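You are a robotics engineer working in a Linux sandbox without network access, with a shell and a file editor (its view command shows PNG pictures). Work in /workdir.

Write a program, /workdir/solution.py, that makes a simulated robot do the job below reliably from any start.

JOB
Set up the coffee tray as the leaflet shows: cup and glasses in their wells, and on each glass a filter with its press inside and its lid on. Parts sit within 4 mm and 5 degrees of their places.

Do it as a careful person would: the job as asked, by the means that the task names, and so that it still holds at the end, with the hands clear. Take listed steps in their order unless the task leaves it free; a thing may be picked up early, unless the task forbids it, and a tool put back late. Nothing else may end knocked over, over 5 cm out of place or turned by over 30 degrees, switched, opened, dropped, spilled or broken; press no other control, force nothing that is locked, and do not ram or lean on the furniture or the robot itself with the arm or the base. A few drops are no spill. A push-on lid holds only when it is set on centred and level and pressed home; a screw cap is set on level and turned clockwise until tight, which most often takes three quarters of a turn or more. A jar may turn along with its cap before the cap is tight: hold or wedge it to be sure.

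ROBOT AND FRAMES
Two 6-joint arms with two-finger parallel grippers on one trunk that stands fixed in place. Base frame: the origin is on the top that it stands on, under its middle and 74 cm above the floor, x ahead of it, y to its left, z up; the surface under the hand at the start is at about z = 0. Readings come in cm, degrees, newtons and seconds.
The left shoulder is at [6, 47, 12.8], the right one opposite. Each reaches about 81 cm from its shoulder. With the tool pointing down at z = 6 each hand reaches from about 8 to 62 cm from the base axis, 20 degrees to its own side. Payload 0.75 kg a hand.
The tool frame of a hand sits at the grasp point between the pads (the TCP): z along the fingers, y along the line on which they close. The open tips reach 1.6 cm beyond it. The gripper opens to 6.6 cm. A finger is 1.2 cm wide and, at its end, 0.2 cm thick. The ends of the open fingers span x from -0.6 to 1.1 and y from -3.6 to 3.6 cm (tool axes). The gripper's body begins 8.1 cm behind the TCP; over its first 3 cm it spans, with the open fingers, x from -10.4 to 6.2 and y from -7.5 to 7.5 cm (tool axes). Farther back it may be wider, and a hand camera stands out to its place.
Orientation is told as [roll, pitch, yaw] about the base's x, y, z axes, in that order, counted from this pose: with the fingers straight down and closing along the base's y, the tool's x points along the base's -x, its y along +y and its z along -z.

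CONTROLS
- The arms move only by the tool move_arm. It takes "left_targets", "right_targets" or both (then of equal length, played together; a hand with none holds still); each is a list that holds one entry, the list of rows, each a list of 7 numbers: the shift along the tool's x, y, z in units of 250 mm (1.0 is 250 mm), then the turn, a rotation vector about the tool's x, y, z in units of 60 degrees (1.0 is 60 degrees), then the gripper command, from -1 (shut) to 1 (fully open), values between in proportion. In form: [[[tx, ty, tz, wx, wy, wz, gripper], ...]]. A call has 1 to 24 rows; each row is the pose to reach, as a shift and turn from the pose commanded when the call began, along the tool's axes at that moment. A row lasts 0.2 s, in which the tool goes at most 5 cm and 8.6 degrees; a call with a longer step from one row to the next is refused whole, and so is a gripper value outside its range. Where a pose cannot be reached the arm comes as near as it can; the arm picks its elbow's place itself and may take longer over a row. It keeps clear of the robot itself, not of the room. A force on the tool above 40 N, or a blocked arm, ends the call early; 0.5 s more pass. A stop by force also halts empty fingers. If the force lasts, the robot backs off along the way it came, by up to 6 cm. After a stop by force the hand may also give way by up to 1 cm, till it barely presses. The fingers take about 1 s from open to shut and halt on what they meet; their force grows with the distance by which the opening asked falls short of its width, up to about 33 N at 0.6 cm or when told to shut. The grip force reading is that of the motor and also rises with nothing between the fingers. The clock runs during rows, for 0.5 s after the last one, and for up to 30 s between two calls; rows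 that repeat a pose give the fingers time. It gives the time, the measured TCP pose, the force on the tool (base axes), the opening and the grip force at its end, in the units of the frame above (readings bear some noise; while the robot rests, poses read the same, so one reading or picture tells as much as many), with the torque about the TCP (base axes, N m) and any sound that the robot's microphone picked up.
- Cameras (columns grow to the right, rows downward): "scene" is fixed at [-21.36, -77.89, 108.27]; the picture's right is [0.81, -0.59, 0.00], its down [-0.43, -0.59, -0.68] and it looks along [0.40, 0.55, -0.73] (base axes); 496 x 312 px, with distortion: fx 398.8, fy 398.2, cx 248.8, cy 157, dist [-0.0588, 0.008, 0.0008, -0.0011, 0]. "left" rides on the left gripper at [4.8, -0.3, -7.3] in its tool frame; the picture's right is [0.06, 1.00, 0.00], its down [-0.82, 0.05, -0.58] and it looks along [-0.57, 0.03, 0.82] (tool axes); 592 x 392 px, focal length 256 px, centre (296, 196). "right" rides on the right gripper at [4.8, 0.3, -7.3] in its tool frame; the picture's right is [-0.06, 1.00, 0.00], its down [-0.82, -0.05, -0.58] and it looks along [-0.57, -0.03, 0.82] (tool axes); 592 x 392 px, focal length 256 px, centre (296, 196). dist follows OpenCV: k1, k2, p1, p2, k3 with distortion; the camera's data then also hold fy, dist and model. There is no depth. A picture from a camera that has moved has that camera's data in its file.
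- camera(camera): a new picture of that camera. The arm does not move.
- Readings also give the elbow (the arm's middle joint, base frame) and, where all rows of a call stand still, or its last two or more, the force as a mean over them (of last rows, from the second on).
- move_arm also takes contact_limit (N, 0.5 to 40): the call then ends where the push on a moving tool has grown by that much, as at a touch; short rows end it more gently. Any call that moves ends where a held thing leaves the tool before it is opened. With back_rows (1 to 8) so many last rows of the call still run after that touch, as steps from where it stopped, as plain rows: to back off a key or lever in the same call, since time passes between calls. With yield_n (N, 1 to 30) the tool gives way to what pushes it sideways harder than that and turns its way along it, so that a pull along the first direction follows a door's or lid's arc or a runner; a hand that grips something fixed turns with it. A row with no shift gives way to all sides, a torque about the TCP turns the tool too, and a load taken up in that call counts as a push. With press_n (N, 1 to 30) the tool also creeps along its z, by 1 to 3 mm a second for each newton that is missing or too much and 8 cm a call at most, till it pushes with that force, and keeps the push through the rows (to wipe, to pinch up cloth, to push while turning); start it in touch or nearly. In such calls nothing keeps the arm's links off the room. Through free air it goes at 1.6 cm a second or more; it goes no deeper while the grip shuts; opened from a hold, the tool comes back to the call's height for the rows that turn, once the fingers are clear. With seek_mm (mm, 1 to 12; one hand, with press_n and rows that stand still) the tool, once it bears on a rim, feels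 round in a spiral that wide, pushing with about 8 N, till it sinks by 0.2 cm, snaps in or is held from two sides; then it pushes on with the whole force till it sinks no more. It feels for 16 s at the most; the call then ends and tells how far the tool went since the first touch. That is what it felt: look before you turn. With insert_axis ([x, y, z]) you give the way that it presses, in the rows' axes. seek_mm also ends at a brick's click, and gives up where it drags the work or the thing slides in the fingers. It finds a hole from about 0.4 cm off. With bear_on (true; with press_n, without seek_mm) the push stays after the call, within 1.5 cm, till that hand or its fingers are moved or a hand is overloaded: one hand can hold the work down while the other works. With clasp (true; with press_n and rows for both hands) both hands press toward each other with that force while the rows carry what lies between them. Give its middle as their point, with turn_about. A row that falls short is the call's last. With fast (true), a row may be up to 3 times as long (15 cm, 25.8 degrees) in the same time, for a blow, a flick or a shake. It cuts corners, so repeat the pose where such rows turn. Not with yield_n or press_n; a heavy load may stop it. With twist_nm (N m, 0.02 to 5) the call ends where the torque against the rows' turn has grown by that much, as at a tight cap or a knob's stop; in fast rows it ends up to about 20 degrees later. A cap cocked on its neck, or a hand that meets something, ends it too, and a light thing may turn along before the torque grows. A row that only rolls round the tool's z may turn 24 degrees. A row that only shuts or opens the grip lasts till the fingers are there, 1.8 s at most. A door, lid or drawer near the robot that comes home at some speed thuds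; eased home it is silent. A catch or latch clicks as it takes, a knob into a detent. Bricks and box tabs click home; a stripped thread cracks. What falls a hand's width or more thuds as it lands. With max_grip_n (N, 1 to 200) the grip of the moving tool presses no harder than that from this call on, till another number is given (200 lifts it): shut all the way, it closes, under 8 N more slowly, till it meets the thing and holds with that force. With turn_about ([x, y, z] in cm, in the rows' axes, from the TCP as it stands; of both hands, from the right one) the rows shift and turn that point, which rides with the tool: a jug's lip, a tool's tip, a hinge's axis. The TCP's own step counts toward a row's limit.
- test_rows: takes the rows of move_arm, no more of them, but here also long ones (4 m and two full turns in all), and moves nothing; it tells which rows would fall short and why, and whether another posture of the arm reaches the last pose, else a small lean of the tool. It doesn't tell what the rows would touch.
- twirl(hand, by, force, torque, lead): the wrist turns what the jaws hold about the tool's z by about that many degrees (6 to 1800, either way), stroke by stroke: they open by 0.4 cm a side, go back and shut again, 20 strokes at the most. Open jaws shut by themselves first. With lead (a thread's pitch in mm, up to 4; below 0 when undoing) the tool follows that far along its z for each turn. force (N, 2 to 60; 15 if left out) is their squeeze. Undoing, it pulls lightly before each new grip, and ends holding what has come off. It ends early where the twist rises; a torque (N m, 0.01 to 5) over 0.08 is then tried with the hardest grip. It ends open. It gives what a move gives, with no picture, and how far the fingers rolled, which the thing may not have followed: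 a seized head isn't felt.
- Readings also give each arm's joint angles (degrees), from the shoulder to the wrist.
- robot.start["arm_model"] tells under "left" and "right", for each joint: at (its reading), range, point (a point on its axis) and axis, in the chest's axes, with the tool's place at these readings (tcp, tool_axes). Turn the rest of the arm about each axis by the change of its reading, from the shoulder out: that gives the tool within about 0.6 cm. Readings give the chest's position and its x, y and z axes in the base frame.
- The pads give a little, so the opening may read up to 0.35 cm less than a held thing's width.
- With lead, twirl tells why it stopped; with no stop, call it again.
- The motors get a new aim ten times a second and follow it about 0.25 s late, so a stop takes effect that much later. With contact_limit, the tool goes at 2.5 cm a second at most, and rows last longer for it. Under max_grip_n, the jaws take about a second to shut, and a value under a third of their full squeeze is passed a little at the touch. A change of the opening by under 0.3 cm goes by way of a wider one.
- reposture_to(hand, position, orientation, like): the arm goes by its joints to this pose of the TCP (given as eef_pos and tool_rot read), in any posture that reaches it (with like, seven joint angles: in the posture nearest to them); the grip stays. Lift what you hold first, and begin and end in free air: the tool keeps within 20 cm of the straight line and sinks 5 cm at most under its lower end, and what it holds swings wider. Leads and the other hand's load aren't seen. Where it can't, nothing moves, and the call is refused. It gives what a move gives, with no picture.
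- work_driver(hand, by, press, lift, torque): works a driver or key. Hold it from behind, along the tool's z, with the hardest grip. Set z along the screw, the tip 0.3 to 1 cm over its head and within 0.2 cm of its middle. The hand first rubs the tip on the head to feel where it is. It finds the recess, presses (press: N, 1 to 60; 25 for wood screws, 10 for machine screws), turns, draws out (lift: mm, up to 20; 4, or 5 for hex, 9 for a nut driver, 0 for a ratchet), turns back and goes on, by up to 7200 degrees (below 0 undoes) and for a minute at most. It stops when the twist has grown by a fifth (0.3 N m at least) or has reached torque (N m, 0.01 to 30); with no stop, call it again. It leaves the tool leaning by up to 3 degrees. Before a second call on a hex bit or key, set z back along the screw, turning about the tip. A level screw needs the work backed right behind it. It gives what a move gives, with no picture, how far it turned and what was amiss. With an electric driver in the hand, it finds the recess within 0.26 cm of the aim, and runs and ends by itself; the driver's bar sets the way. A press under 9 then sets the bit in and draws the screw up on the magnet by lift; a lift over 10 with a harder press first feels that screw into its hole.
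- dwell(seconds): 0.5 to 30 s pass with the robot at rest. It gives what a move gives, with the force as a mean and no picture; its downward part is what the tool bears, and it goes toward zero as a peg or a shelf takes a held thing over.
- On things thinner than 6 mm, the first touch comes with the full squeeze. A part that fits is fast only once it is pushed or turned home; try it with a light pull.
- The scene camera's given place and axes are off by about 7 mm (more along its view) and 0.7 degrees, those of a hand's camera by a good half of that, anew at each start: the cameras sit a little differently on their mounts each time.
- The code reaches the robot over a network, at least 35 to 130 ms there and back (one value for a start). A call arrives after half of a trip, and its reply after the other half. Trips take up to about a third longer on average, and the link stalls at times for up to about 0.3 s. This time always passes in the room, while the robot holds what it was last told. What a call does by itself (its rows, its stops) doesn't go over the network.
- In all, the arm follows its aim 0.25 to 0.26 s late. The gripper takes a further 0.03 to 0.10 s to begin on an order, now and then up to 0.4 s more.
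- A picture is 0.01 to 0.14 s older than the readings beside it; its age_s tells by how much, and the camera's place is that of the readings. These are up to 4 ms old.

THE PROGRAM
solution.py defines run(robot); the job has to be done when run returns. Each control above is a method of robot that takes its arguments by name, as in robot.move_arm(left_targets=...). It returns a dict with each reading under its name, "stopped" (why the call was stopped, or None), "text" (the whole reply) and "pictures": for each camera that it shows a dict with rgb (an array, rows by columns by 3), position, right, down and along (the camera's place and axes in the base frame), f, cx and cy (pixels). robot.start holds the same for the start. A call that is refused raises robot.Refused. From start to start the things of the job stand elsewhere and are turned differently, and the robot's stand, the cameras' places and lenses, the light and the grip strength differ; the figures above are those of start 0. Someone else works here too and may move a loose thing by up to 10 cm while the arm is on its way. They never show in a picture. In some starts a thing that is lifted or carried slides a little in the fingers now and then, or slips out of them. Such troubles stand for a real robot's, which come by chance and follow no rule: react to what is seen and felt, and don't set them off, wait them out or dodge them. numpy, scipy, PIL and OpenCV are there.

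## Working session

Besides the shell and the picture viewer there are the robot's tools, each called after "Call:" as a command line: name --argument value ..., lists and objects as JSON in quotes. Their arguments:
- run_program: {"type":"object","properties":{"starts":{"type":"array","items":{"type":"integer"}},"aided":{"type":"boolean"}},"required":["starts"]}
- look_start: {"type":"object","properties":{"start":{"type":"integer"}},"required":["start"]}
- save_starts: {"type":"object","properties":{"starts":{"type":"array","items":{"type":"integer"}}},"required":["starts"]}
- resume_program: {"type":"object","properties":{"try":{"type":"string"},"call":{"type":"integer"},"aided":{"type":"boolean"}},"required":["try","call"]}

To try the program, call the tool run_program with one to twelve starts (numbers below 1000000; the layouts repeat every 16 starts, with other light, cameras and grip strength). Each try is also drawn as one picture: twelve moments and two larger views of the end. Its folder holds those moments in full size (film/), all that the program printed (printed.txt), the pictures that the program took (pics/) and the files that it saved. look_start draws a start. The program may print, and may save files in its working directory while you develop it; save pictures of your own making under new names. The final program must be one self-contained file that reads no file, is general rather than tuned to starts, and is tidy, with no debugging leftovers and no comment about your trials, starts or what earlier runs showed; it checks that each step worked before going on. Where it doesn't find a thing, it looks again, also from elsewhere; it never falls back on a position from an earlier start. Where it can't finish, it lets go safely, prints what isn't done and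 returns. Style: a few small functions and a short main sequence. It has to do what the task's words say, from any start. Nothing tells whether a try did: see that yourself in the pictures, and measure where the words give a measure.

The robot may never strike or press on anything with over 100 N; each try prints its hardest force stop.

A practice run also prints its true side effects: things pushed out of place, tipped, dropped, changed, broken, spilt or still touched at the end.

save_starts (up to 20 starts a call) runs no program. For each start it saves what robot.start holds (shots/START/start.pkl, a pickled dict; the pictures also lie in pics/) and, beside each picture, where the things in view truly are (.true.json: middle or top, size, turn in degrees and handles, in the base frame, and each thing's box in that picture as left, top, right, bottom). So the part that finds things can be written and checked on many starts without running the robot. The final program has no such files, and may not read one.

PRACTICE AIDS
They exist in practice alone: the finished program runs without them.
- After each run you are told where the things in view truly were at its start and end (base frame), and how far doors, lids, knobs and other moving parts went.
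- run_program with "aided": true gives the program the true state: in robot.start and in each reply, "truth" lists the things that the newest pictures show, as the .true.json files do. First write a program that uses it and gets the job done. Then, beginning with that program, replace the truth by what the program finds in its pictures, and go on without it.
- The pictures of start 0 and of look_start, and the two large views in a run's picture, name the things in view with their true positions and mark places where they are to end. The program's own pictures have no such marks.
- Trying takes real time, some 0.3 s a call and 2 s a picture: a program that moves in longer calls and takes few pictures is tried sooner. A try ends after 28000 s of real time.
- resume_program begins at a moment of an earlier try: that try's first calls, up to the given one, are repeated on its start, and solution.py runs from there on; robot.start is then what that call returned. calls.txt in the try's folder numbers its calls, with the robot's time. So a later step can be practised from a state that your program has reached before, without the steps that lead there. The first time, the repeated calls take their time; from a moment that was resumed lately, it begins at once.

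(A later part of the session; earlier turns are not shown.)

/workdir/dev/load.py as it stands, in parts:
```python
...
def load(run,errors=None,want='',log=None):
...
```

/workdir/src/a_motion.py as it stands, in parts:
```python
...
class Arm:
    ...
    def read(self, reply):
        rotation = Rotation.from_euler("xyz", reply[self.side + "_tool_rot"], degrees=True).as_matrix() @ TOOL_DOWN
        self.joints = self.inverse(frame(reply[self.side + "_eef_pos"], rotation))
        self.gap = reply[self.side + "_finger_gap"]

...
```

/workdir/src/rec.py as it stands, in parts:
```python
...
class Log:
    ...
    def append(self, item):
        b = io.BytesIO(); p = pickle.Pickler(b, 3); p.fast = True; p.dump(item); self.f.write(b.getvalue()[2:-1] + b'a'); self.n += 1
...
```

View /workdir/runs/032_start94/film.png

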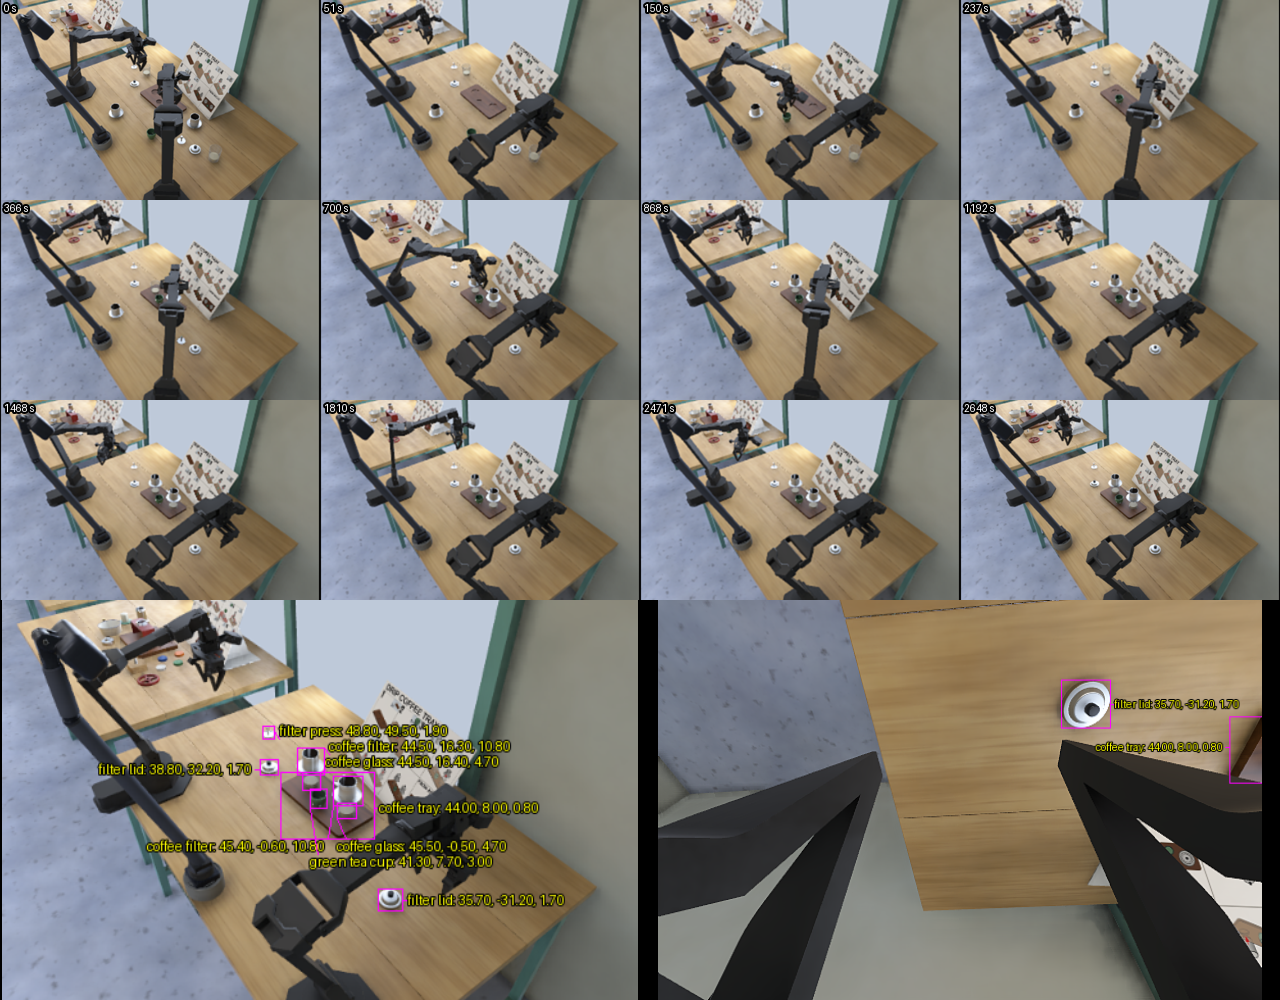

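```bash
cd /workdir; sed -n "190,256p" runs/032_start94/notes.txt | cut -c1-130; cat dev/pv.py; cat dev/rl.py
```

```text
273   held [-0.   -0.    0.   -0.01  0.02 -0.  ] 0.93 5.01
273   refine [0. 0. 0.] 0
273   over 1 [ 0.05  0.04 -0.01]
275   held [ 0.    0.   -0.    0.01 -0.02 -0.  ] 0.93 5.01
275   refine [0. 0. 0.] 0
275   over 2 [-0.04 -0.01  0.01]
277   held [-0.   -0.    0.   -0.01  0.02 -0.  ] 0.96 5.01
277   down [-0.05 -0.01 -0.07] 0.18
281   sits filter [-0.07 -0.05 -0.1 ] 0.63 0.93
281 press right 0 0 0 1.65 [ 44. -12.   0.]
281   room 4.29
282   room 3.8
286   pin press [-0.01  0.02 -0.  ] 0.71
286   over 0 [0.39 0.23 0.37]
288   pin press [ 0.03 -0.03 -0.01] 0.8
288   over 1 [-0.13  0.11 -0.06]
290   pin press [-0.04  0.    0.02] 0.79
290   over 2 [ 0.02 -0.1  -0.06]
292   pin press [ 0.03  0.03 -0.04] 0.86
292   miss [ 0.04 -0.03  0.02]
295   held [ 0.05  0.01  0.1  -0.04 -1.   -0.  ] 0.87 1.04
295   room 3.39
297   held [ 0.    0.    0.03  0.1  -0.32 -0.  ] 0.83 1.04
297   room 2.32
300   held [-0.01  0.    0.01  0.06  0.21  0.  ] 0.83 1.04
302   held [-0.01 -0.    0.01 -0.07 -0.   -0.  ] 0.85 1.04
302   refine [0. 0. 0.] 0
302   over 0 [ 0.04  0.08 -0.13]
304   held [ 0.01  0.    0.01  0.04 -0.21 -0.  ] 0.84 1.04
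304   down [0.06 0.11 0.17] 0.44
307 press right 24 0 0 4.07 None
307   room 2.27
311   pin press [ 0.03  0.01 -0.03] 0.75
311   over 0 [0.18 0.15 1.3 ]
313   pin press [ 0.01 -0.    0.03] 0.78
313   over 1 [-0.02 -0.04  0.1 ]
315   pin press [0.   0.01 0.01] 0.77
315   miss [-0.06  0.04 -0.07]
318   held [ 0.09  0.01  0.24  0.11 -0.79 -0.  ] 0.7 1.04
318   room 3.2
320   held [ 0.11  0.02 -0.13  0.08 -1.04 -0.  ] 0.4 1.04
320   pin filter [ 0.1   0.16 -0.03] 0.69
320   room 2.99
323   held [-0.01 -0.04  0.07 -0.03 -1.13  0.  ] 0.39 1.04
325   held [-0.71  0.02  0.41  0.25  2.36 -0.  ] 0.4 1.04
325   refine [-0.04 -0.11  0.01] 13
325   over 0 [-0.5  -0.4   0.04]
327   held [-0.  0.  0.  0. -0.  0.] 0.29 1.04
327   refine [-0.04 -0.13  0.  ] 29
327   over 1 [0.05 0.08 0.73]
329   held [-0.52  0.01  0.28  0.06  1.67  0.  ] 0.37 1.04
329   refine [ 0.04 -0.01  0.03] 12
329   over 2 [-0.4  -0.5   0.13]
331   held [ 0.  0.  0.  0.  0. -0.] 0.21 1.04
331   refine [-0.05 -0.11 -0.01] 27
331   over 3 [0.16 0.02 0.24]
333   held [ 0. -0. -0. -0. -0.  0.] 0.0 1.04
333   refine [0.03 0.03 0.02] 32
333   over 4 [-0.01  0.06  0.57]
335   held [-0.  0.  0.  0. -0. -0.] 0.0 1.04
335   refine [0.04 0.02 0.03] 27
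335   over 5 [0.02 0.06 0.57]
337   held [ 0.  0.  0. -0.  0. -0.] 0.02 1.04
337   refine [0.11 0.11 0.04] 28
337   over 6 [ 0.02 -0.05  0.57]
339   held [-0.69 -0.01 -0.1  -0.03  4.33  0.  ] 0.36 1.04
339   refine [0.03 0.01 0.01] 7
# pv.py run call[,call..] kind [half]: close-ups of the camera calls just before these note numbers, aimed at the nearest true part, with believed outline
exec(open('/workdir/dev/rl.py').read())
note=lambda *a:None
run='/workdir/runs/'+sys.argv[1]; log=pickle.load(open(run+'/log.pkl','rb')); st=[l[1]['state'] for l in log if l[1].get('state') is not None][-1]
calls=[int(c)-1 for c in sys.argv[2].split(',')]; kind=sys.argv[3]; ims=[]
for c in calls:
    assert log[c][0]=='camera',c
    m=max(i for i in range(c) if log[i][0]=='move_arm')
    arms,(v,)=load(None,dict(zip(('left','right'),st)),'',[log[0],log[m],log[c]])
    tool=v.tool()[:3,3]; T=sorted([t for t in v.truth if KIND.get(t['name'])==kind],key=lambda t:np.linalg.norm(t['centre']-tool))
    P=sorted([p for k,p,s in log[c][1]['known'][2] if k==kind],key=lambda p:np.linalg.norm(p-tool)); im=v.rgb.copy()
    print(c+1,v.tag,'tool',tool,v.arm.polar(v.tool())[3:],'believed',P[:1],'true',[(t['centre'],t['tilt']) for t in T[:1]])
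    if P:
        for x,y in v.project(placed(SHAPES[kind].outline(v.camera(),frame(P[0])),frame(P[0]))[:,:3]): cv2.circle(im,(int(x*8),int(y*8)),6,(255,0,255),-1,cv2.LINE_AA,3)
    h=int(sys.argv[4]) if len(sys.argv)>4 else 0
    if h and P:
        x,y=v.project(P[0]+UP*SHAPES[kind].height/2); im=cv2.resize(cv2.getRectSubPix(im,(2*h,2*h),(float(x),float(y))),(330,330),interpolation=cv2.INTER_CUBIC)
    ims.append(im)
show(ims,4 if len(sys.argv)>4 else 2)
exec(open('/workdir/dev/load.py').read())
KIND={'coffee glass':'glass','coffee filter':'filter','filter press':'press','filter lid':'lid','green tea cup':'cup'}
def runlog(run,want=''):
    log=pickle.load(open(run+'/log.pkl','rb'))
    st=[l[1]['state'] for l in log if l[1].get('state') is not None]
    arms,views=load(run,dict(zip(('left','right'),st[-1])) if st else None,want,log)
    return log,arms,views
def crop(v,s=1.6): return cv2.resize(v.rgb[0:250,140:452],None,fx=s,fy=s,interpolation=cv2.INTER_CUBIC)
```

```bash
cd /workdir; cat dev/load.py; python3 - <<'E'
import pickle,cv2,numpy as np
log=pickle.load(open('runs/032_start94/log.pkl','rb')); T=[]
for n in (295,318,320,323,325,327,341,373):
    l=log[n-1]; im=l[2]['pictures']['right']['rgb'][...,::-1]; t=cv2.resize(im[60:240,196:396],None,fx=1.6,fy=1.6,interpolation=cv2.INTER_CUBIC); cv2.putText(t,str(n),(3,16),0,.6,(0,255,255),1); T.append(t)
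    print(n,[(t['centre'],t['tilt']) for t in l[2]['truth'] if t['name']=='filter press' and t['centre'][1]<30])
cv2.imwrite('v.png',np.vstack([np.hstack(T[:4]),np.hstack(T[4:])]))
E
```

```text
import sys,pickle,types,glob,time
for f in sorted(glob.glob('/workdir/src/[a-h]_*.py')): exec(compile(open(f).read(),f,'exec'))
np.set_printoptions(precision=2,suppress=True,linewidth=170,sign=' ')
RUNS=sorted(glob.glob('/workdir/runs/006_*')+glob.glob('/workdir/runs/009_*'),key=lambda r:int(r.split('start')[1]))
def load(run,errors=None,want='',log=None):
    log=log or pickle.load(open(run+'/log.pkl','rb')); rb=types.SimpleNamespace(start=log[0][2])
    arms={s:Arm(rb,s) for s in ('left','right')}; views=[]
    if errors is not None:
        for s in arms: arms[s].errors=errors[s]
    for i,(name,kw,o) in enumerate(log[1:]):
        if name=='move_arm':
            for a in arms.values(): a.read(o)
        if name=='camera' and want in kw['tag']:
            v=View(arms[kw['camera']],o['pictures'][kw['camera']]); v.tag=kw['tag']; v.truth=o.get('truth'); v.call=i+1; v.rgb=o['pictures'][kw['camera']]['rgb']; views.append(v)
    return arms,views
def truth(views,name):
    out={}
    for v in views:
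        for t in v.truth:
            if t['name']==name: out[tuple(t['centre'])]=t
    return list(out.values())
def grid(ims,n):
    ims=list(ims)
    while len(ims)%n: ims.append(0*ims[0])
    return np.vstack([np.hstack(ims[i:i+n]) for i in range(0,len(ims),n)])
def show(ims,n,scale=1,flip=True):
    ims=[np.ascontiguousarray(i[::-1,::-1] if flip else i) for i in ims]
    cv2.imwrite('/workdir/v.png',cv2.resize(grid(ims,n),None,fx=scale,fy=scale,interpolation=cv2.INTER_AREA if scale<1 else cv2.INTER_CUBIC)[:,:,::-1])
295 [([33.5, -22.9, 5.4], 1)]
318 [([43.2, -12.1, 4.9], 2)]
320 [([51.1, -10.9, 19.8], 1)]
323 [([45.8, -0.6, 16.6], 2)]
325 [([45.5, -0.4, 15.7], 3)]
327 [([46.0, 0.0, 16.4], 1)]
341 [([47.0, 1.4, 14.0], 46)]
373 [([47.8, 2.3, 14.7], 87)]
```

View /workdir/v.png

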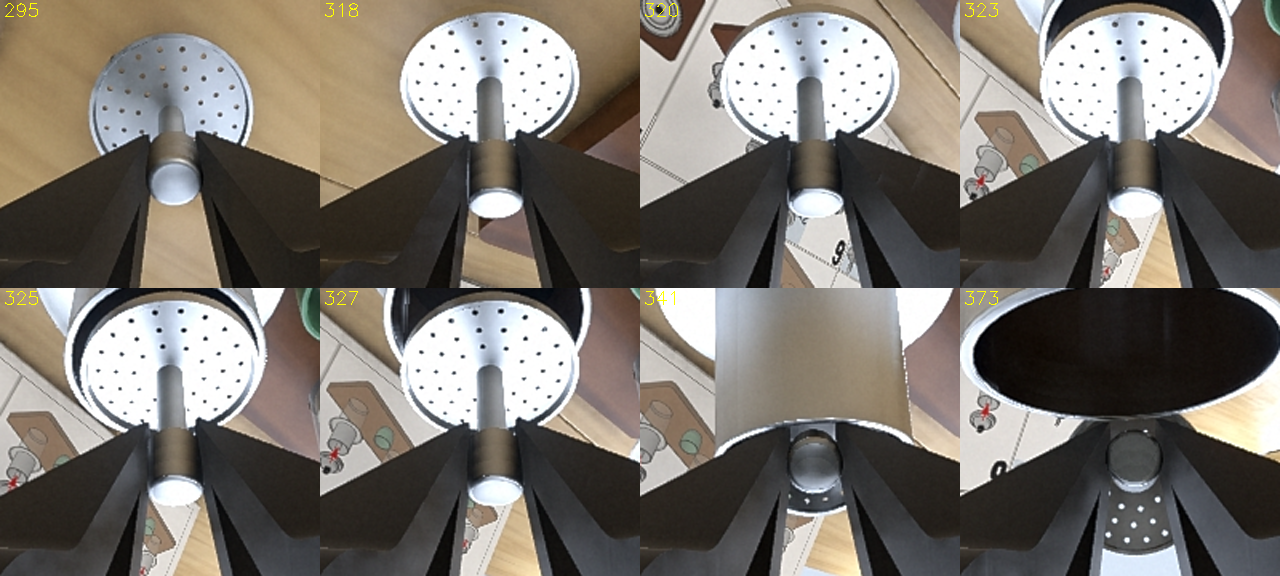

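```bash
cd /workdir; cat > dev/t52.py <<'E'
import glob,re,numpy as np,collections
rows=[]
for f in sorted(glob.glob('runs/0[123]*/notes.txt')):
    r=int(f.split('/')[1][:3])
    if r<18: continue
    kind=None; L=open(f).read().split('\n'); rescue=False
    for k,l in enumerate(L):
        m=re.match(r'\d+ (cup|glass|filter|press|lid) (left|right) (\S+)',l)
        if m: kind=m[1]; lean=float(m[3]); first=True; rescue=False
        if 'stand up' in l or 'SETBACK' in l: rescue=True
        m=re.match(r'(\d+)   held \[(.*)\] (\S+) ',l)
        if m and not rescue:
            x=np.array(m[2].split(),float); nxt=L[k+1].split()[1] if k+1<len(L) and len(L[k+1].split())>1 else ''
            rows.append((f.split('/')[1],int(m[1]),kind,lean,first,nxt,x,float(m[3]))); first=False
print(len(rows))
for kind in ('cup','glass','filter','press','lid'):
    R=[r for r in rows if r[2]==kind]; c=np.array([r[7] for r in R]); d=np.array([r[7] for r in R if r[5]=='down'])
    print(kind,len(R),'clear pct',np.percentile(c,[.5,1,3,10,50]).round(2),'down',np.sort(d)[:8])
print('jumps'); 
for r in rows:
    if np.linalg.norm(r[6][:3])>(.45 if r[4] else .3) and r[0]!='032_start94': print(*r[:6],r[6],r[7])
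print('weak',collections.Counter((r[0],r[2],r[3]) for r in rows if r[7]<.36))
E
python3 dev/t52.py | cut -c1-1500
```

```text
6223
cup 751 clear pct [0.52 0.53 0.54 0.58 0.68] down [0.52 0.53 0.53 0.54 0.54 0.54 0.55 0.55]
glass 1449 clear pct [0.03 0.27 0.51 0.66 0.82] down [0.47 0.54 0.61 0.61 0.62 0.62 0.63 0.66]
filter 1368 clear pct [0.57 0.64 0.72 0.87 0.95] down [0.6  0.6  0.66 0.68 0.7  0.72 0.73 0.75]
press 1312 clear pct [0.   0.   0.   0.04 0.54] down [0. 0. 0. 0. 0. 0. 0. 0.]
lid 1343 clear pct [0.03 0.08 0.44 0.55 0.67] down [0.03 0.03 0.03 0.03 0.14 0.38 0.38 0.41]
jumps
018_start17 184 filter 0.0 True room [-0.01 -0.01 -0.45 -0.08  0.3  -0.  ] 0.97
018_start18 77 cup 0.0 False tray [-0.01  0.01  0.7   0.22  0.27  0.  ] 0.72
018_start18 197 glass 0.0 False tray [ 0.08  0.08 -1.43  0.57 -0.82  0.  ] 0.8
018_start18 318 press 8.0 False pin [-0.09  0.01 -0.54  0.06 -2.   -0.  ] 0.58
018_start19 319 lid 0.0 False pin [-0.   -0.02 -0.5  -0.17  0.    0.  ] 0.79
018_start21 161 filter 8.0 False held [ 0.06 -0.01 -0.48 -0.19 -0.17 -0.  ] 0.88
018_start23 275 lid 0.0 True room [ 0.31 -0.01 -0.44 -0.01  0.44 -0.  ] 0.74
018_start27 164 filter 0.0 False held [-0.03 -0.02 -0.39 -0.1   0.28 -0.  ] 0.95
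018_start27 197 filter 0.0 False refine [-0.02 -0.01 -0.42 -0.08  0.24 -0.  ] 0.86
019_start30 145 cup 24.0 False down [ 0.35  0.02 -0.09  0.03 -2.08  0.  ] 0.59
019_start30 147 cup 24.0 False room [-0.32 -0.01  0.1  -0.01  2.01 -0.  ] 0.62
019_start30 156 cup 24.0 False down [ 0.38  0.02 -0.08  0.09 -2.43  0.  ] 0.54
019_start30 158 cup 24.0 False room [-0.37 -0.01  0.09  0.01  2.38  0.  ] 0.62
019_start30 181 cup 24.0 False down [ 0.44  0.01 -0.12  0.01 -2.39  0.  ] 0.58
019_start30 268 cup 24.0 False down [ 0.43 -0.   -0.13  0.04 -2.26 -0.  ] 0.57
019_start30 319 glass 16.0 False down [-0.31 -0.    0.03 -0.04  3.17  0.  ] 0.72
019_start32 121 glass 0.0 False refine [ 0.55 -0.04  0.01 -0.43 -5.34 -0.  ] 0.74
019_start32 125 glass 0.0 False refine [ 0.54 -0.05  0.03 -0.46 -5.41  0.  ] 0.69
019_start32 133 glass 0.0 False down [-0.53 -0.01  0.08 -0.12  5.48 -0.  ] 0.82
019_start32 135 glass 0.0 False room [ 0.32 -0.03  0.02 -0.24 -3.18  0.  ] 0.8
020_start40 487 lid 0.0 True room [ 0.18 -0.02 -0.82 -0.16 -2.25  0.  ] 0.84
020_start42 84 cup 0.0 False refine [-0.04 -0.01  0.48  0.01 -0.09 -0.  ] 0.68
020_start42 88 cup 0.0 False refine [ 0.04 -0.02  0.45  0.21 -0.39 -0.  ] 0.66
020_start43 303 lid 8.0 False pin [-0.02 -0.01 -0.67 -0.05 -0.44  0.  ] 0.78
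020_start44 149 cup 0.0 False refine [-0.06  0.02  0.54 -0.1  -0.56  0.  ] 0.71
020_start44 242 filter 0.0 False pin [-0.   -0.02 -0.31 -0.16  0.35 -0.  ] 0.94
021_start49 220 filter 0.0 False room [-0.08  0.01 -0.5   0.11  1.52 -0.  ] 0.97
021_start56 423 lid 0.0 True room [ 0.32  0.01 -0.51 -0.04 -0.61 -0.  ] 0.7
025_start52 82 cup 0.0 False held [-0.32 -0.01  0.09 -0.07  3.72 -0.  ] 0.7
025_start54 486 press 16.0 False pin [-0.06  0.   -0.41  0.01 -0.09 -0.  ] 0.55
025_start55 172 filter 0.0 False pin [ 0.03  0.01 -0.39 -0.11  0.1   0.  ] 0.95
025_start55 459 lid 0.0 True room [ 0.49 -0.02 -0.32  0.08 -3.78 -0.  ] 0.75
025_start60 109 glass 16.0 False tray [ 0.18  0.04  0.39  0.36 -1.41 -0.  ] 0.48
026_start65 81 cup 0.0 False SETBACK [-0.1   0.07 -2.3  -0.09  0.18 -0.  ] 0.91
026_start65 225 filter 0.0 False SETBACK [-0.14 -0.04 -2.31  0.3   0.16  0.  ] 0.97
026_start66 201 glass 0.0 False refine [-0.39  0.08 -0.9   0.5   7.56  0.  ] 0.71
026_start68 114 glass 0.0 False refine [-0.66 -0.07 -0.93 -0.73 12.48  0.  ] 0.81
026_start71 223 filter 0.0 False held [-0.01 -0.04 -0.31 -0.56  0.4  -0.  ] 0.96
026_start71 225 filter 0.0 False refine [-0.03 -0.02 -0.33 -0.17  0.75 -0.  ] 0.97
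026_start71 491 lid 0.0 True room [ 0.41 -0.02 -0.59  0.01 -0.45 -0.  ] 0.7
027_start61 681 lid 0.0 False held [ 0.01  0.   -0.42  0.02 -0.28 -0.  ] 0.62
027_start61 1212 lid 16.0 False refine [ 0.02  0.01 -0.42  0.01 -0.52 -0.  ] 0.75
027_start73 77 cup 0.0 True room [ 0.13 -0.02 -0.47 -0.16 -2.15  0.  ] 0.71
027_start73 218 press 8.0 False held [-0.01  0.01 -0.5   0.1  -0.81 -0.  ] 0.65
027_start73 309 lid 0.0 False refine [-0.15  0.03 -0.3   0.   -0.24 -0.  ] 0.41
027_start73 311 lid 0.0 False refine [ 0.24 -0.01 -0.39  0.21 -0.7  -0.  ] 0.5
027_start75 106 glass 0.0 False tray [ 0.06  0.14 -1.89  0.93 -0.62  0.  ] 0.72
027_start75 163 filter 0.0 False pin [-0.01 -0.   -0.73  0.06  0.88 -0.  ] 0.92
027_start76 371 press 0.0 False held [ 0.   -0.   -0.37  0.03 -1.39  0.  ] 0.37
027_start76 404 press 0.0 False pin [-0.02  0.04 -0.37  0.2  -1.31 -0.  ] 0.72
027_start77 168 glass 0.0 True room [ 0.47 -0.1  -1.58 -0.75 -3.59  0.  ] 0.86
027_start77 173 glass 0.0 False held [-0.05  0.1   0.4   0.77  0.71  0.  ] 0.85
027_start77 248 filter 0.0 False refine [-0.01  0.01 -0.64  0.21  0.78 -0.  ] 0.94
027_start79 326 lid 8.0 False held [ 0.01 -0.   -0.68 -0.    0.36  0.  ] 0.63
029_start104 245 glass 0.0 False held [-0.14 -0.02  0.53 -0.08  1.97 -0.  ] 0.64
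029_start111 168 glass 16.0 False tray [ 0.26  0.03  0.19  0.18 -3.19 -0.  ] 0.47
029_start61 78 cup 0.0 False tray [-0.05 -0.03 -0.49 -0.15  0.48 -0.  ] 0.69
029_start61 230 filter 0.0 False pin [-0.03  0.01 -0.41  0.19  0.54  0.  ] 0.95
029_start73 359 lid 0.0 False pin [-0.    0.01 -0.31  0.08  0.22 -0.  ] 0.79
029_start82 313 press 8.0 False refine [ 0.01 -0.   -0.44  0.04 -1.2  -0.  ] 0.52
029_start87 303 lid 0.0 True room [ 0.43  0.   -0.6   0.04 -0.85  0.  ] 0.7
029_start89 219 press 8.0 False pin [-0.03 -0.   -0.47  0.13 -0.19  0.  ] 0.7
032_start95 133 glass 0.0 False room [ 0.03  0.25 -2.29  1.74 -0.07 -0.  ] 0.95
032_start95 267 filter 0.0 False refine [-0.05 -0.02 -0.51 -0.26  1.07  0.  ] 0.93
weak Counter({('032_start94', 'press', 24.0): 17, ('018_start23', 'lid', 0.0): 12, ('029_start88', 'press', 0.0): 9, ('029_start87', 'press', 0.0): 8, ('018_start24', 'press', 0.0): 7, ('019_start28', 'press', 0.0): 7, ('019_start32', 'press', 0.0): 7, ('027_start76', 'press', 0.0): 7, ('018_start27', 'press', 0.0): 6, ('021_start50', 'press', 0.0): 6, ('025_start60', 'press', 0.0): 6, ('027_start64', 'press', 0.0): 6, ('029_start87', 'lid', 0.0): 6, ('026_start71', 'lid', 0.0): 5, ('019_start33', 'press', 0.0): 4, ('020_start40', 'press', 0.0): 4, ('021_start49', 'press', 0.0): 4, ('021_start53', 'press', 0.0): 4, ('021_start56', 'lid', 0.0): 4, ('025_start52', 'press', 0.0): 4, ('027_start73', 'press', 0.0): 4, ('027_start78', 'press', 24.0): 4, ('029_start104', 'press', 0.0): 4, ('018_start17', 'press', 0.0): 3, ('019_start20', 'press', 0.0): 3, ('020_start44', 'press', 0.0): 3, ('020_start48', 'press', 0.0): 3, ('026_start69', 'press', 0.0): 3, ('026_start72', 'press', 0.0): 3, ('029_start83', 'press', 8.0): 3, ('029_start85', 'press', 0.0): 3, ('029_start89', 'press',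 0.0): 3, ('032_start92', 'press', 0.0): 3, ('018_start16', 'press', 0.0): 2, ('018_start19', 'press', 16.0): 2, ('019_start36', 'press', 16.0): 2, ('020_start39', 'press', 0.0): 2, ('020_start44', 'glass', 16.0): 2, ('020_start45', 'press', 0.0): 2, ('020_start45', 'press', 16.0): 2, ('021_start56', 'press', 0.0): 2, ('024_start50', 'press', 8.0): 2, ('025_start57', 'press', 0.0): 2, ('026_start63', 'glass'
```

```bash
cd /workdir; cat >> dev/t52.py <<'E'
print('=====')
for kind in ('cup','glass','filter','press','lid'):
    R=[r for r in rows if r[2]==kind and r[0]!='032_start94']
    print(kind,'peek',np.sort([r[7] for r in R if r[5] in('pin','tray')])[:10],'lifted',np.sort([r[7] for r in R if r[4]])[:6])
    print('   side steps',[(r[0],r[1],r[6][0].item(),r[6][2].item(),r[7]) for r in sorted([r for r in R if not r[4] and r[7]<.55],key=lambda r:-abs(r[6][0]))[:6]])
for f in sorted(glob.glob('runs/0[123]*/notes.txt')):
    if int(f.split('/')[1][:3])<18: continue
    L=open(f).read().split('\n')
    for k,l in enumerate(L):
        m=re.match(r'\d+ (cup|glass|filter|press|lid) (left|right) (\S+)',l)
        if m: kind=m[1]; lean=m[3]
        if '  down [' in l and ' held ' in L[k+1] and 'room' in L[k+2]: print(f.split('/')[1],kind,lean,l,'| then',L[k+1].split()[-2],L[k+3].split()[-2])
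E
python3 dev/t52.py | sed -n '/=====/,$p' | cut -c1-420
```

```text
=====
cup peek [0.53 0.55 0.55 0.56 0.57 0.58 0.58 0.58 0.59 0.59] lifted [0.51 0.52 0.52 0.53 0.53 0.54]
   side steps [('019_start30', 156, 0.38, -0.08, 0.54), ('019_start37', 144, 0.11, 0.01, 0.53), ('020_start40', 158, -0.08, 0.1, 0.54), ('021_start53', 107, -0.08, 0.1, 0.54), ('021_start56', 108, -0.08, 0.06, 0.53), ('019_start37', 138, -0.05, 0.05, 0.52)]
glass peek [0.   0.01 0.03 0.03 0.03 0.24 0.25 0.25 0.27 0.39] lifted [0.02 0.02 0.03 0.03 0.15 0.25]
   side steps [('029_start111', 168, 0.26, 0.19, 0.47), ('025_start60', 109, 0.18, 0.39, 0.48), ('018_start27', 133, 0.08, 0.12, 0.44), ('019_start32', 137, -0.03, 0.0, 0.54), ('019_start32', 252, -0.03, 0.0, 0.54), ('018_start26', 110, -0.02, 0.01, 0.54)]
filter peek [0.   0.7  0.76 0.77 0.82 0.84 0.84 0.84 0.86 0.87] lifted [0.84 0.86 0.88 0.88 0.89 0.91]
   side steps [('027_start78', 175, 0.03, -0.01, 0.51), ('026_start69', 414, 0.0, -0.0, 0.0)]
press peek [0.44 0.46 0.47 0.48 0.48 0.49 0.49 0.5  0.5  0.5 ] lifted [0.58 0.64 0.65 0.65 0.66 0.67]
   side steps [('020_start45', 265, -0.21, 0.19, 0.43), ('032_start92', 349, -0.1, 0.14, 0.51), ('020_start40', 437, -0.09, 0.07, 0.43), ('020_start40', 439, 0.09, -0.04, 0.37), ('020_start40', 435, 0.08, -0.01, 0.39), ('027_start78', 234, 0.08, -0.07, 0.47)]
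lid peek [0.   0.01 0.04 0.42 0.42 0.46 0.47 0.49 0.5  0.51] lifted [0.56 0.6  0.61 0.61 0.61 0.63]
   side steps [('027_start73', 311, 0.24, -0.39, 0.5), ('027_start73', 309, -0.15, -0.3, 0.41), ('018_start24', 497, 0.07, 0.11, 0.46), ('019_start36', 320, -0.07, 0.05, 0.49), ('021_start56', 428, -0.07, 0.12, 0.38), ('025_start52', 457, -0.05, 0.06, 0.5)]
018_start21 lid 0 302   down [ 0.07  0.03 -0.31] 0.31 | then 0.78 0.78
018_start21 lid 0 317   down [-0.06 -0.   -0.32] 0.21 | then 0.77 0.79
018_start23 lid 0 288   down [-0.02 -0.05 -0.45] 0.09 | then 0.23 0.68
018_start24 cup 0 170   down [0.11 0.16 0.82] 0.34 | then 0.68 0.69
019_start20 lid 0 298   down [-0.01  0.03  0.36] 1.94 | then 0.76 0.73
019_start28 press 0 276   down [0.08 0.3  0.21] 1.01 | then 0.5 0.74
019_start30 cup 24 145   down [ 0.27  0.39 -0.06] 2.61 | then 0.62 0.63
019_start30 cup 24 156   down [ 0.22  0.38 -0.07] 2.29 | then 0.62 0.63
019_start30 cup 24 268   down [ 0.28  0.45 -0.07] 2.29 | then 0.61 0.62
019_start30 glass 16 319   down [0.08 0.06 0.96] 1.46 | then 0.8 0.7
019_start32 glass 0 133   down [-0.42 -0.65  0.86] 3.52 | then 0.8 0.54
021_start50 press 0 419   down [0.   0.16 0.3 ] 0.25 | then 0.53 0.66
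021_start53 cup 0 117   down [ 0.05 -0.02  0.73] 0.65 | then 0.55 0.61
027_start80 glass 0 115   down [0.01 0.09 0.75] 0.79 | then 0.9 0.77
032_start93 cup 0 127   down [0.03 0.06 0.32] 0.38 | then 0.71 0.72
032_start94 press 24 341   down [-0.14 -0.    1.91] 1.49 | then 0.0 0.0
032_start94 press 24 356   down [0.18 0.26 1.89] 2.46 | then 0.0 0.03
```

```bash
cd /workdir && cmp solution.py dev/final_v2.py && echo same && wc -l solution.py src/*.py && cat src/g_handle.py
```

```text
same
  1425 solution.py
   203 src/a_motion.py
   131 src/b_vision.py
   227 src/c_parts.py
   116 src/d_tray.py
   164 src/e_room.py
   107 src/f_survey.py
   223 src/g_handle.py
   211 src/h_rescue.py
    78 src/i_main.py
    57 src/rec.py
  2942 total


# ---------------------------------------------------------------- measuring from close by

def pin_part(part, view):
    """Measure the place of a part that is about where it is expected; tells whether it is there."""
    pose = part.shape.fit([view], part.pose, 1 - 0.75 * np.abs(part.rotation[2]), WIDE)
    note('  pin', part.kind, pose[:3, 3] - part.position, part.shape.clearness(view, pose))
    if part.shape.clearness(view, pose) < 0.25:
        return False
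    part.position = pose[:3, 3]
    return True


def pin_seat(table, seat, view):
    """Measure where the part in this seat has to stand."""
    if seat.under and not pin_part(seat.under.part, view):
        table.doubt(seat.under)
        raise Setback(f"the {seat.under.kind} is not where it was put")
    if not seat.well:
        return table.place_of(seat)
    hide([view], [part for part in table.parts if part.seat])
    found, good, seen = fit_tray([view], table.tray, [1, 1, 2, 0.2], table.place_of(seat))
    note('  tray', found - np.r_[table.tray, 0], good, seen)
    if good < max(20, 0.5 * seen):
        raise Setback("the tray is not where it was")
    table.tray = found[:3]
    return table.place_of(seat) + found[3] * UP


def sits(kind, position, views, tolerance):
    """Whether the views show a part of this kind that sits level at this position."""
    shape = SEATED[kind]
    pose = shape.fit(views, frame(position), [0.5, 0.5, 0.25, 3, 3], WIDE[2:])
    off = pose[:3, 3] - position
    note('  sits', kind, off, tilt(pose), shape.plainness(views, pose))
    shows = shape.plainness(views, pose) > (0.22 if kind == "press" else 0.38)
    return shows and np.hypot(*off[:2]) < tolerance and abs(off[2]) < 0.5 and tilt(pose) < 4.5


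def brim(seat, camera, position):
    """The edges round a seat that is at this position."""
    base = frame(position - seat.rise * UP)
    if seat.under:
        return placed(seat.under.part.shape.outline(camera, base), base)
    return placed(ring(WELLS[seat.kind][0][1], TRAY_TOP, WELL) if seat.well else np.empty((0, 9)), base)


def refine_seat(seat, position, view):
    """The seat's position, put right by what shows of its brim round the part in the fingers."""
    camera = view.camera()
    edges = brim(seat, camera, position)
    shift, good, _ = fit(lambda x: [(view, camera, placed(edges, frame(x)))], np.zeros(3), [0.2, 0.2, 0.1], (6, 3, 2, 2))
    note('  refine', shift, good)
    return position + shift * (good >= 8)


def pin_load(arm):
    """Measure how the part lies in the fingers, in which it may have slid. Returns the view, with the part hidden."""
    view, shape = arm.look(), arm.load.shape
    believed = arm.pose @ arm.held
    best = (0.35, believed)
    for slide in np.arange(-0.7, arm.load.headroom - 0.9, 0.7):
        pose = shape.fit([view], lifted(believed, -slide), [0.5, 0.1, 0.5, 1, 5], WIDE)
        best = max(best, (shape.clearness(view, pose) - 0.1 * (abs(slide) > 0.1), pose), key=lambda guess: guess[0])
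    note('  held', six_of(np.linalg.inv(believed) @ best[1]), shape.clearness(view, best[1]), arm.gap)
    arm.held = np.linalg.inv(arm.pose) @ best[1]
    shape.hide(view, best[1])
    return view


# ---------------------------------------------------------------- picking and placing

def outer_points(arm):
    """Points on the hand and on what it holds, in the tool's frame."""
    return np.vstack([hand_points(arm.gap)] + ([apply(arm.held, arm.load.shape.hull)] if arm.load else []))


def go(table, arm, goal):
    note('  room', table.route(arm, arm.pose, goal, outer_points(arm), [arm.load])[1])
    arm.travel(*table.route(arm, arm.pose, goal, outer_points(arm), [arm.load])[0])


def line_up(arm, goal, measure, point, tolerance):
    """Swoop until this point of the hand stands within the tolerance of its goal; `measure` looks and gives the goal
    anew. A small miss is partly chance, so only a part of it is made good. Returns the miss that is left."""
    for attempt in range(8):
        arm.swoop(goal)
        goal = measure()
        miss = apply(arm.pose, point) - apply(goal, point)
        note('  over', attempt, miss)
        if np.hypot(*miss[:2]) < tolerance + 0.008 * attempt and abs(miss[2]) < 0.35:
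            break
        if np.hypot(*miss[:2]) < 0.2:
            goal = goal @ nudge(0.4 * six_of(np.linalg.inv(goal) @ arm.pose))
    return miss


def upright_lean(held):
    """The lean of the hand at which a part that is held like this stands upright."""
    return np.degrees(np.arctan2(-held[0, 2], -held[2, 2]))


def pinched(held):
    """Whether the fingers close along the axis of a part that is held like this, not across it."""
    return abs(held[1, 2]) > 0.6


def close_on(arm, part):
    """Shut the fingers, which centres the part between them and squares it."""
    held = np.linalg.inv(arm.pose) @ part.pose
    if pinched(held):
        square = cv2.Rodrigues(np.cross(held[:3, 2], [0, np.sign(held[1, 2]), 0]))[0] @ held[:3, :3]
    else:
        square = tool_pose(np.zeros(3), 0, upright_lean(held))[:3, :3].T
    arm.held = frame(apply(held, part.handle) * [1, 0, 1], square) @ frame(-part.handle)
    arm.grip(0)
    if abs(arm.gap - part.width) > 0.5:
        raise Setback(f"the fingers did not close on the {part.kind}")
    arm.load = part


def pick(table, arm, part, twist, lean):
    missing = Setback(f"the {part.kind} is not where it was")

    def grasp(height):
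        return lifted(grasp_pose(arm, part, part.position, twist, lean), height)

    def measure():
        if not pin_part(part, arm.look()):
            raise missing
        return grasp(part.headroom)
    go(table, arm, grasp(part.headroom + 3))
    arm.robot.tag = 'hover ' + part.kind
    if tilt(part.pose) == 0:
        seen = [position for _, position in part.shape.spot(arm.look(), part.position[2])]
        seen = [position for position in seen if np.linalg.norm(position - part.position) < 1.8]
        if not seen:
            raise missing
        part.position = seen[0]
    arm.gap_asked = min(part.width + 2, OPEN_GAP)
    arm.robot.tag = 'ready ' + part.kind
    line_up(arm, grasp(part.headroom), measure, GRIP_POINT, 0.13)
    arm.robot.tag = 'around ' + part.kind
    for _ in range(3):
        arm.rise((grasp(0) - arm.pose)[2, 3], pace=0.5)
        measure()
        miss = apply(arm.pose, GRIP_POINT) - apply(grasp(0), GRIP_POINT)
        note('  miss', miss)
        if miss[2] < 0.2:
            break
    if np.linalg.norm(miss) > 0.45 + part.bite:
        raise Setback(f"the fingers did not get round the {part.kind}")
    close_on(arm, part)
    arm.rise(4.5)


def peek_pose(table, arm, goal, seat, view):
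    """A pose beside the goal from which the camera sees the seat past the part that this view shows in the fingers."""
    position = table.place_of(seat)

    def worth(pose):
        camera = pose @ np.linalg.inv(view.tool()) @ view.camera()
        points = np.vstack([position, brim(seat, camera, position)[:, :3]])
        in_sight = view.sample(view.project(points, camera)[None])[1].mean()
        detour = np.linalg.norm((pose - goal)[:3, 3]) + 0.2 * np.linalg.norm((pose - arm.pose)[:3, 3])
        stretch = max(42 - arm.joints_for(pose)[2], 0)          # with a straight elbow the readings are poor
        return min(MARGIN, table.room(arm, [pose], outer_points(arm), [arm.load])) + 3 * in_sight - 0.04 * (detour + stretch)
    return max((frame(side * goal[:3, 1] - back * heading(arm.bearing(position))) @ lifted(goal, seat.depth + height)
                for height in (3, 6, 9, 12) for back in (0.8, 4, 8) for side in (8, -8, 11, -11)), key=worth)


def lower(table, arm, seat, twist):
    """Bring the part in the fingers down into the seat; tells whether it has got there."""
    part, hover = arm.load, seat.depth + 0.5

    def goal(height):
        pose = frame(part.position + height * UP, turn("z", arm.bearing(part.position) + twist)) @ np.linalg.inv(arm.held)
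        if not arm.can_reach(pose, 10):
            raise Setback(f"the {part.kind} has turned too far in the fingers")
        return pose

    def measure():
        part.position = refine_seat(seat, expected, pin_load(arm))
        return goal(hover)
    arm.robot.tag = 'lifted ' + part.kind
    part.position, view = table.place_of(seat), pin_load(arm)
    go(table, arm, peek_pose(table, arm, goal(0), seat, view))
    arm.robot.tag = 'peek ' + part.kind
    part.position = expected = pin_seat(table, seat, pin_load(arm))
    go(table, arm, goal(hover + 2.5))
    arm.swoop(goal(hover + 1))
    pin_load(arm)
    arm.robot.tag = 'over ' + part.kind
    miss = line_up(arm, goal(hover), measure, arm.held[:3, 3], 0.04 if seat.spot is None else 0.4)
    arm.rise(-hover - miss[2] - 0.1, pace=0.3)
    arm.robot.tag = 'down ' + part.kind
    pin_load(arm)
    miss = apply(arm.pose @ arm.held, part.handle) - apply(part.pose, part.handle)
    note('  down', miss, tilt(arm.pose @ arm.held))
    if np.hypot(*miss[:2]) < 0.45 and -0.6 < miss[2] < max(0.3, seat.depth / 3):
        return True
    arm.rise(seat.depth + 3)
    return False


def let_go(arm):
    part, arm.load = arm.load, None
    arm.grip(min(arm.gap + 1.5, OPEN_GAP))
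    arm.rise(part.headroom + 3.3)
    arm.grip(OPEN_GAP)


def place(table, arm, seat, twist):
    part = arm.load
    if not any(lower(table, arm, seat, twist) for _ in range(3)):
        raise Setback(f"the {part.kind} did not go into its place")
    let_go(arm)
    arm.robot.tag = 'after ' + part.kind
    if seat.spot is None:
        if not sits(part.kind, part.position, [arm.look()], 0.4):
            raise Setback(f"the {part.kind} does not sit as it should")
        part.seat, seat.part = seat, part
```

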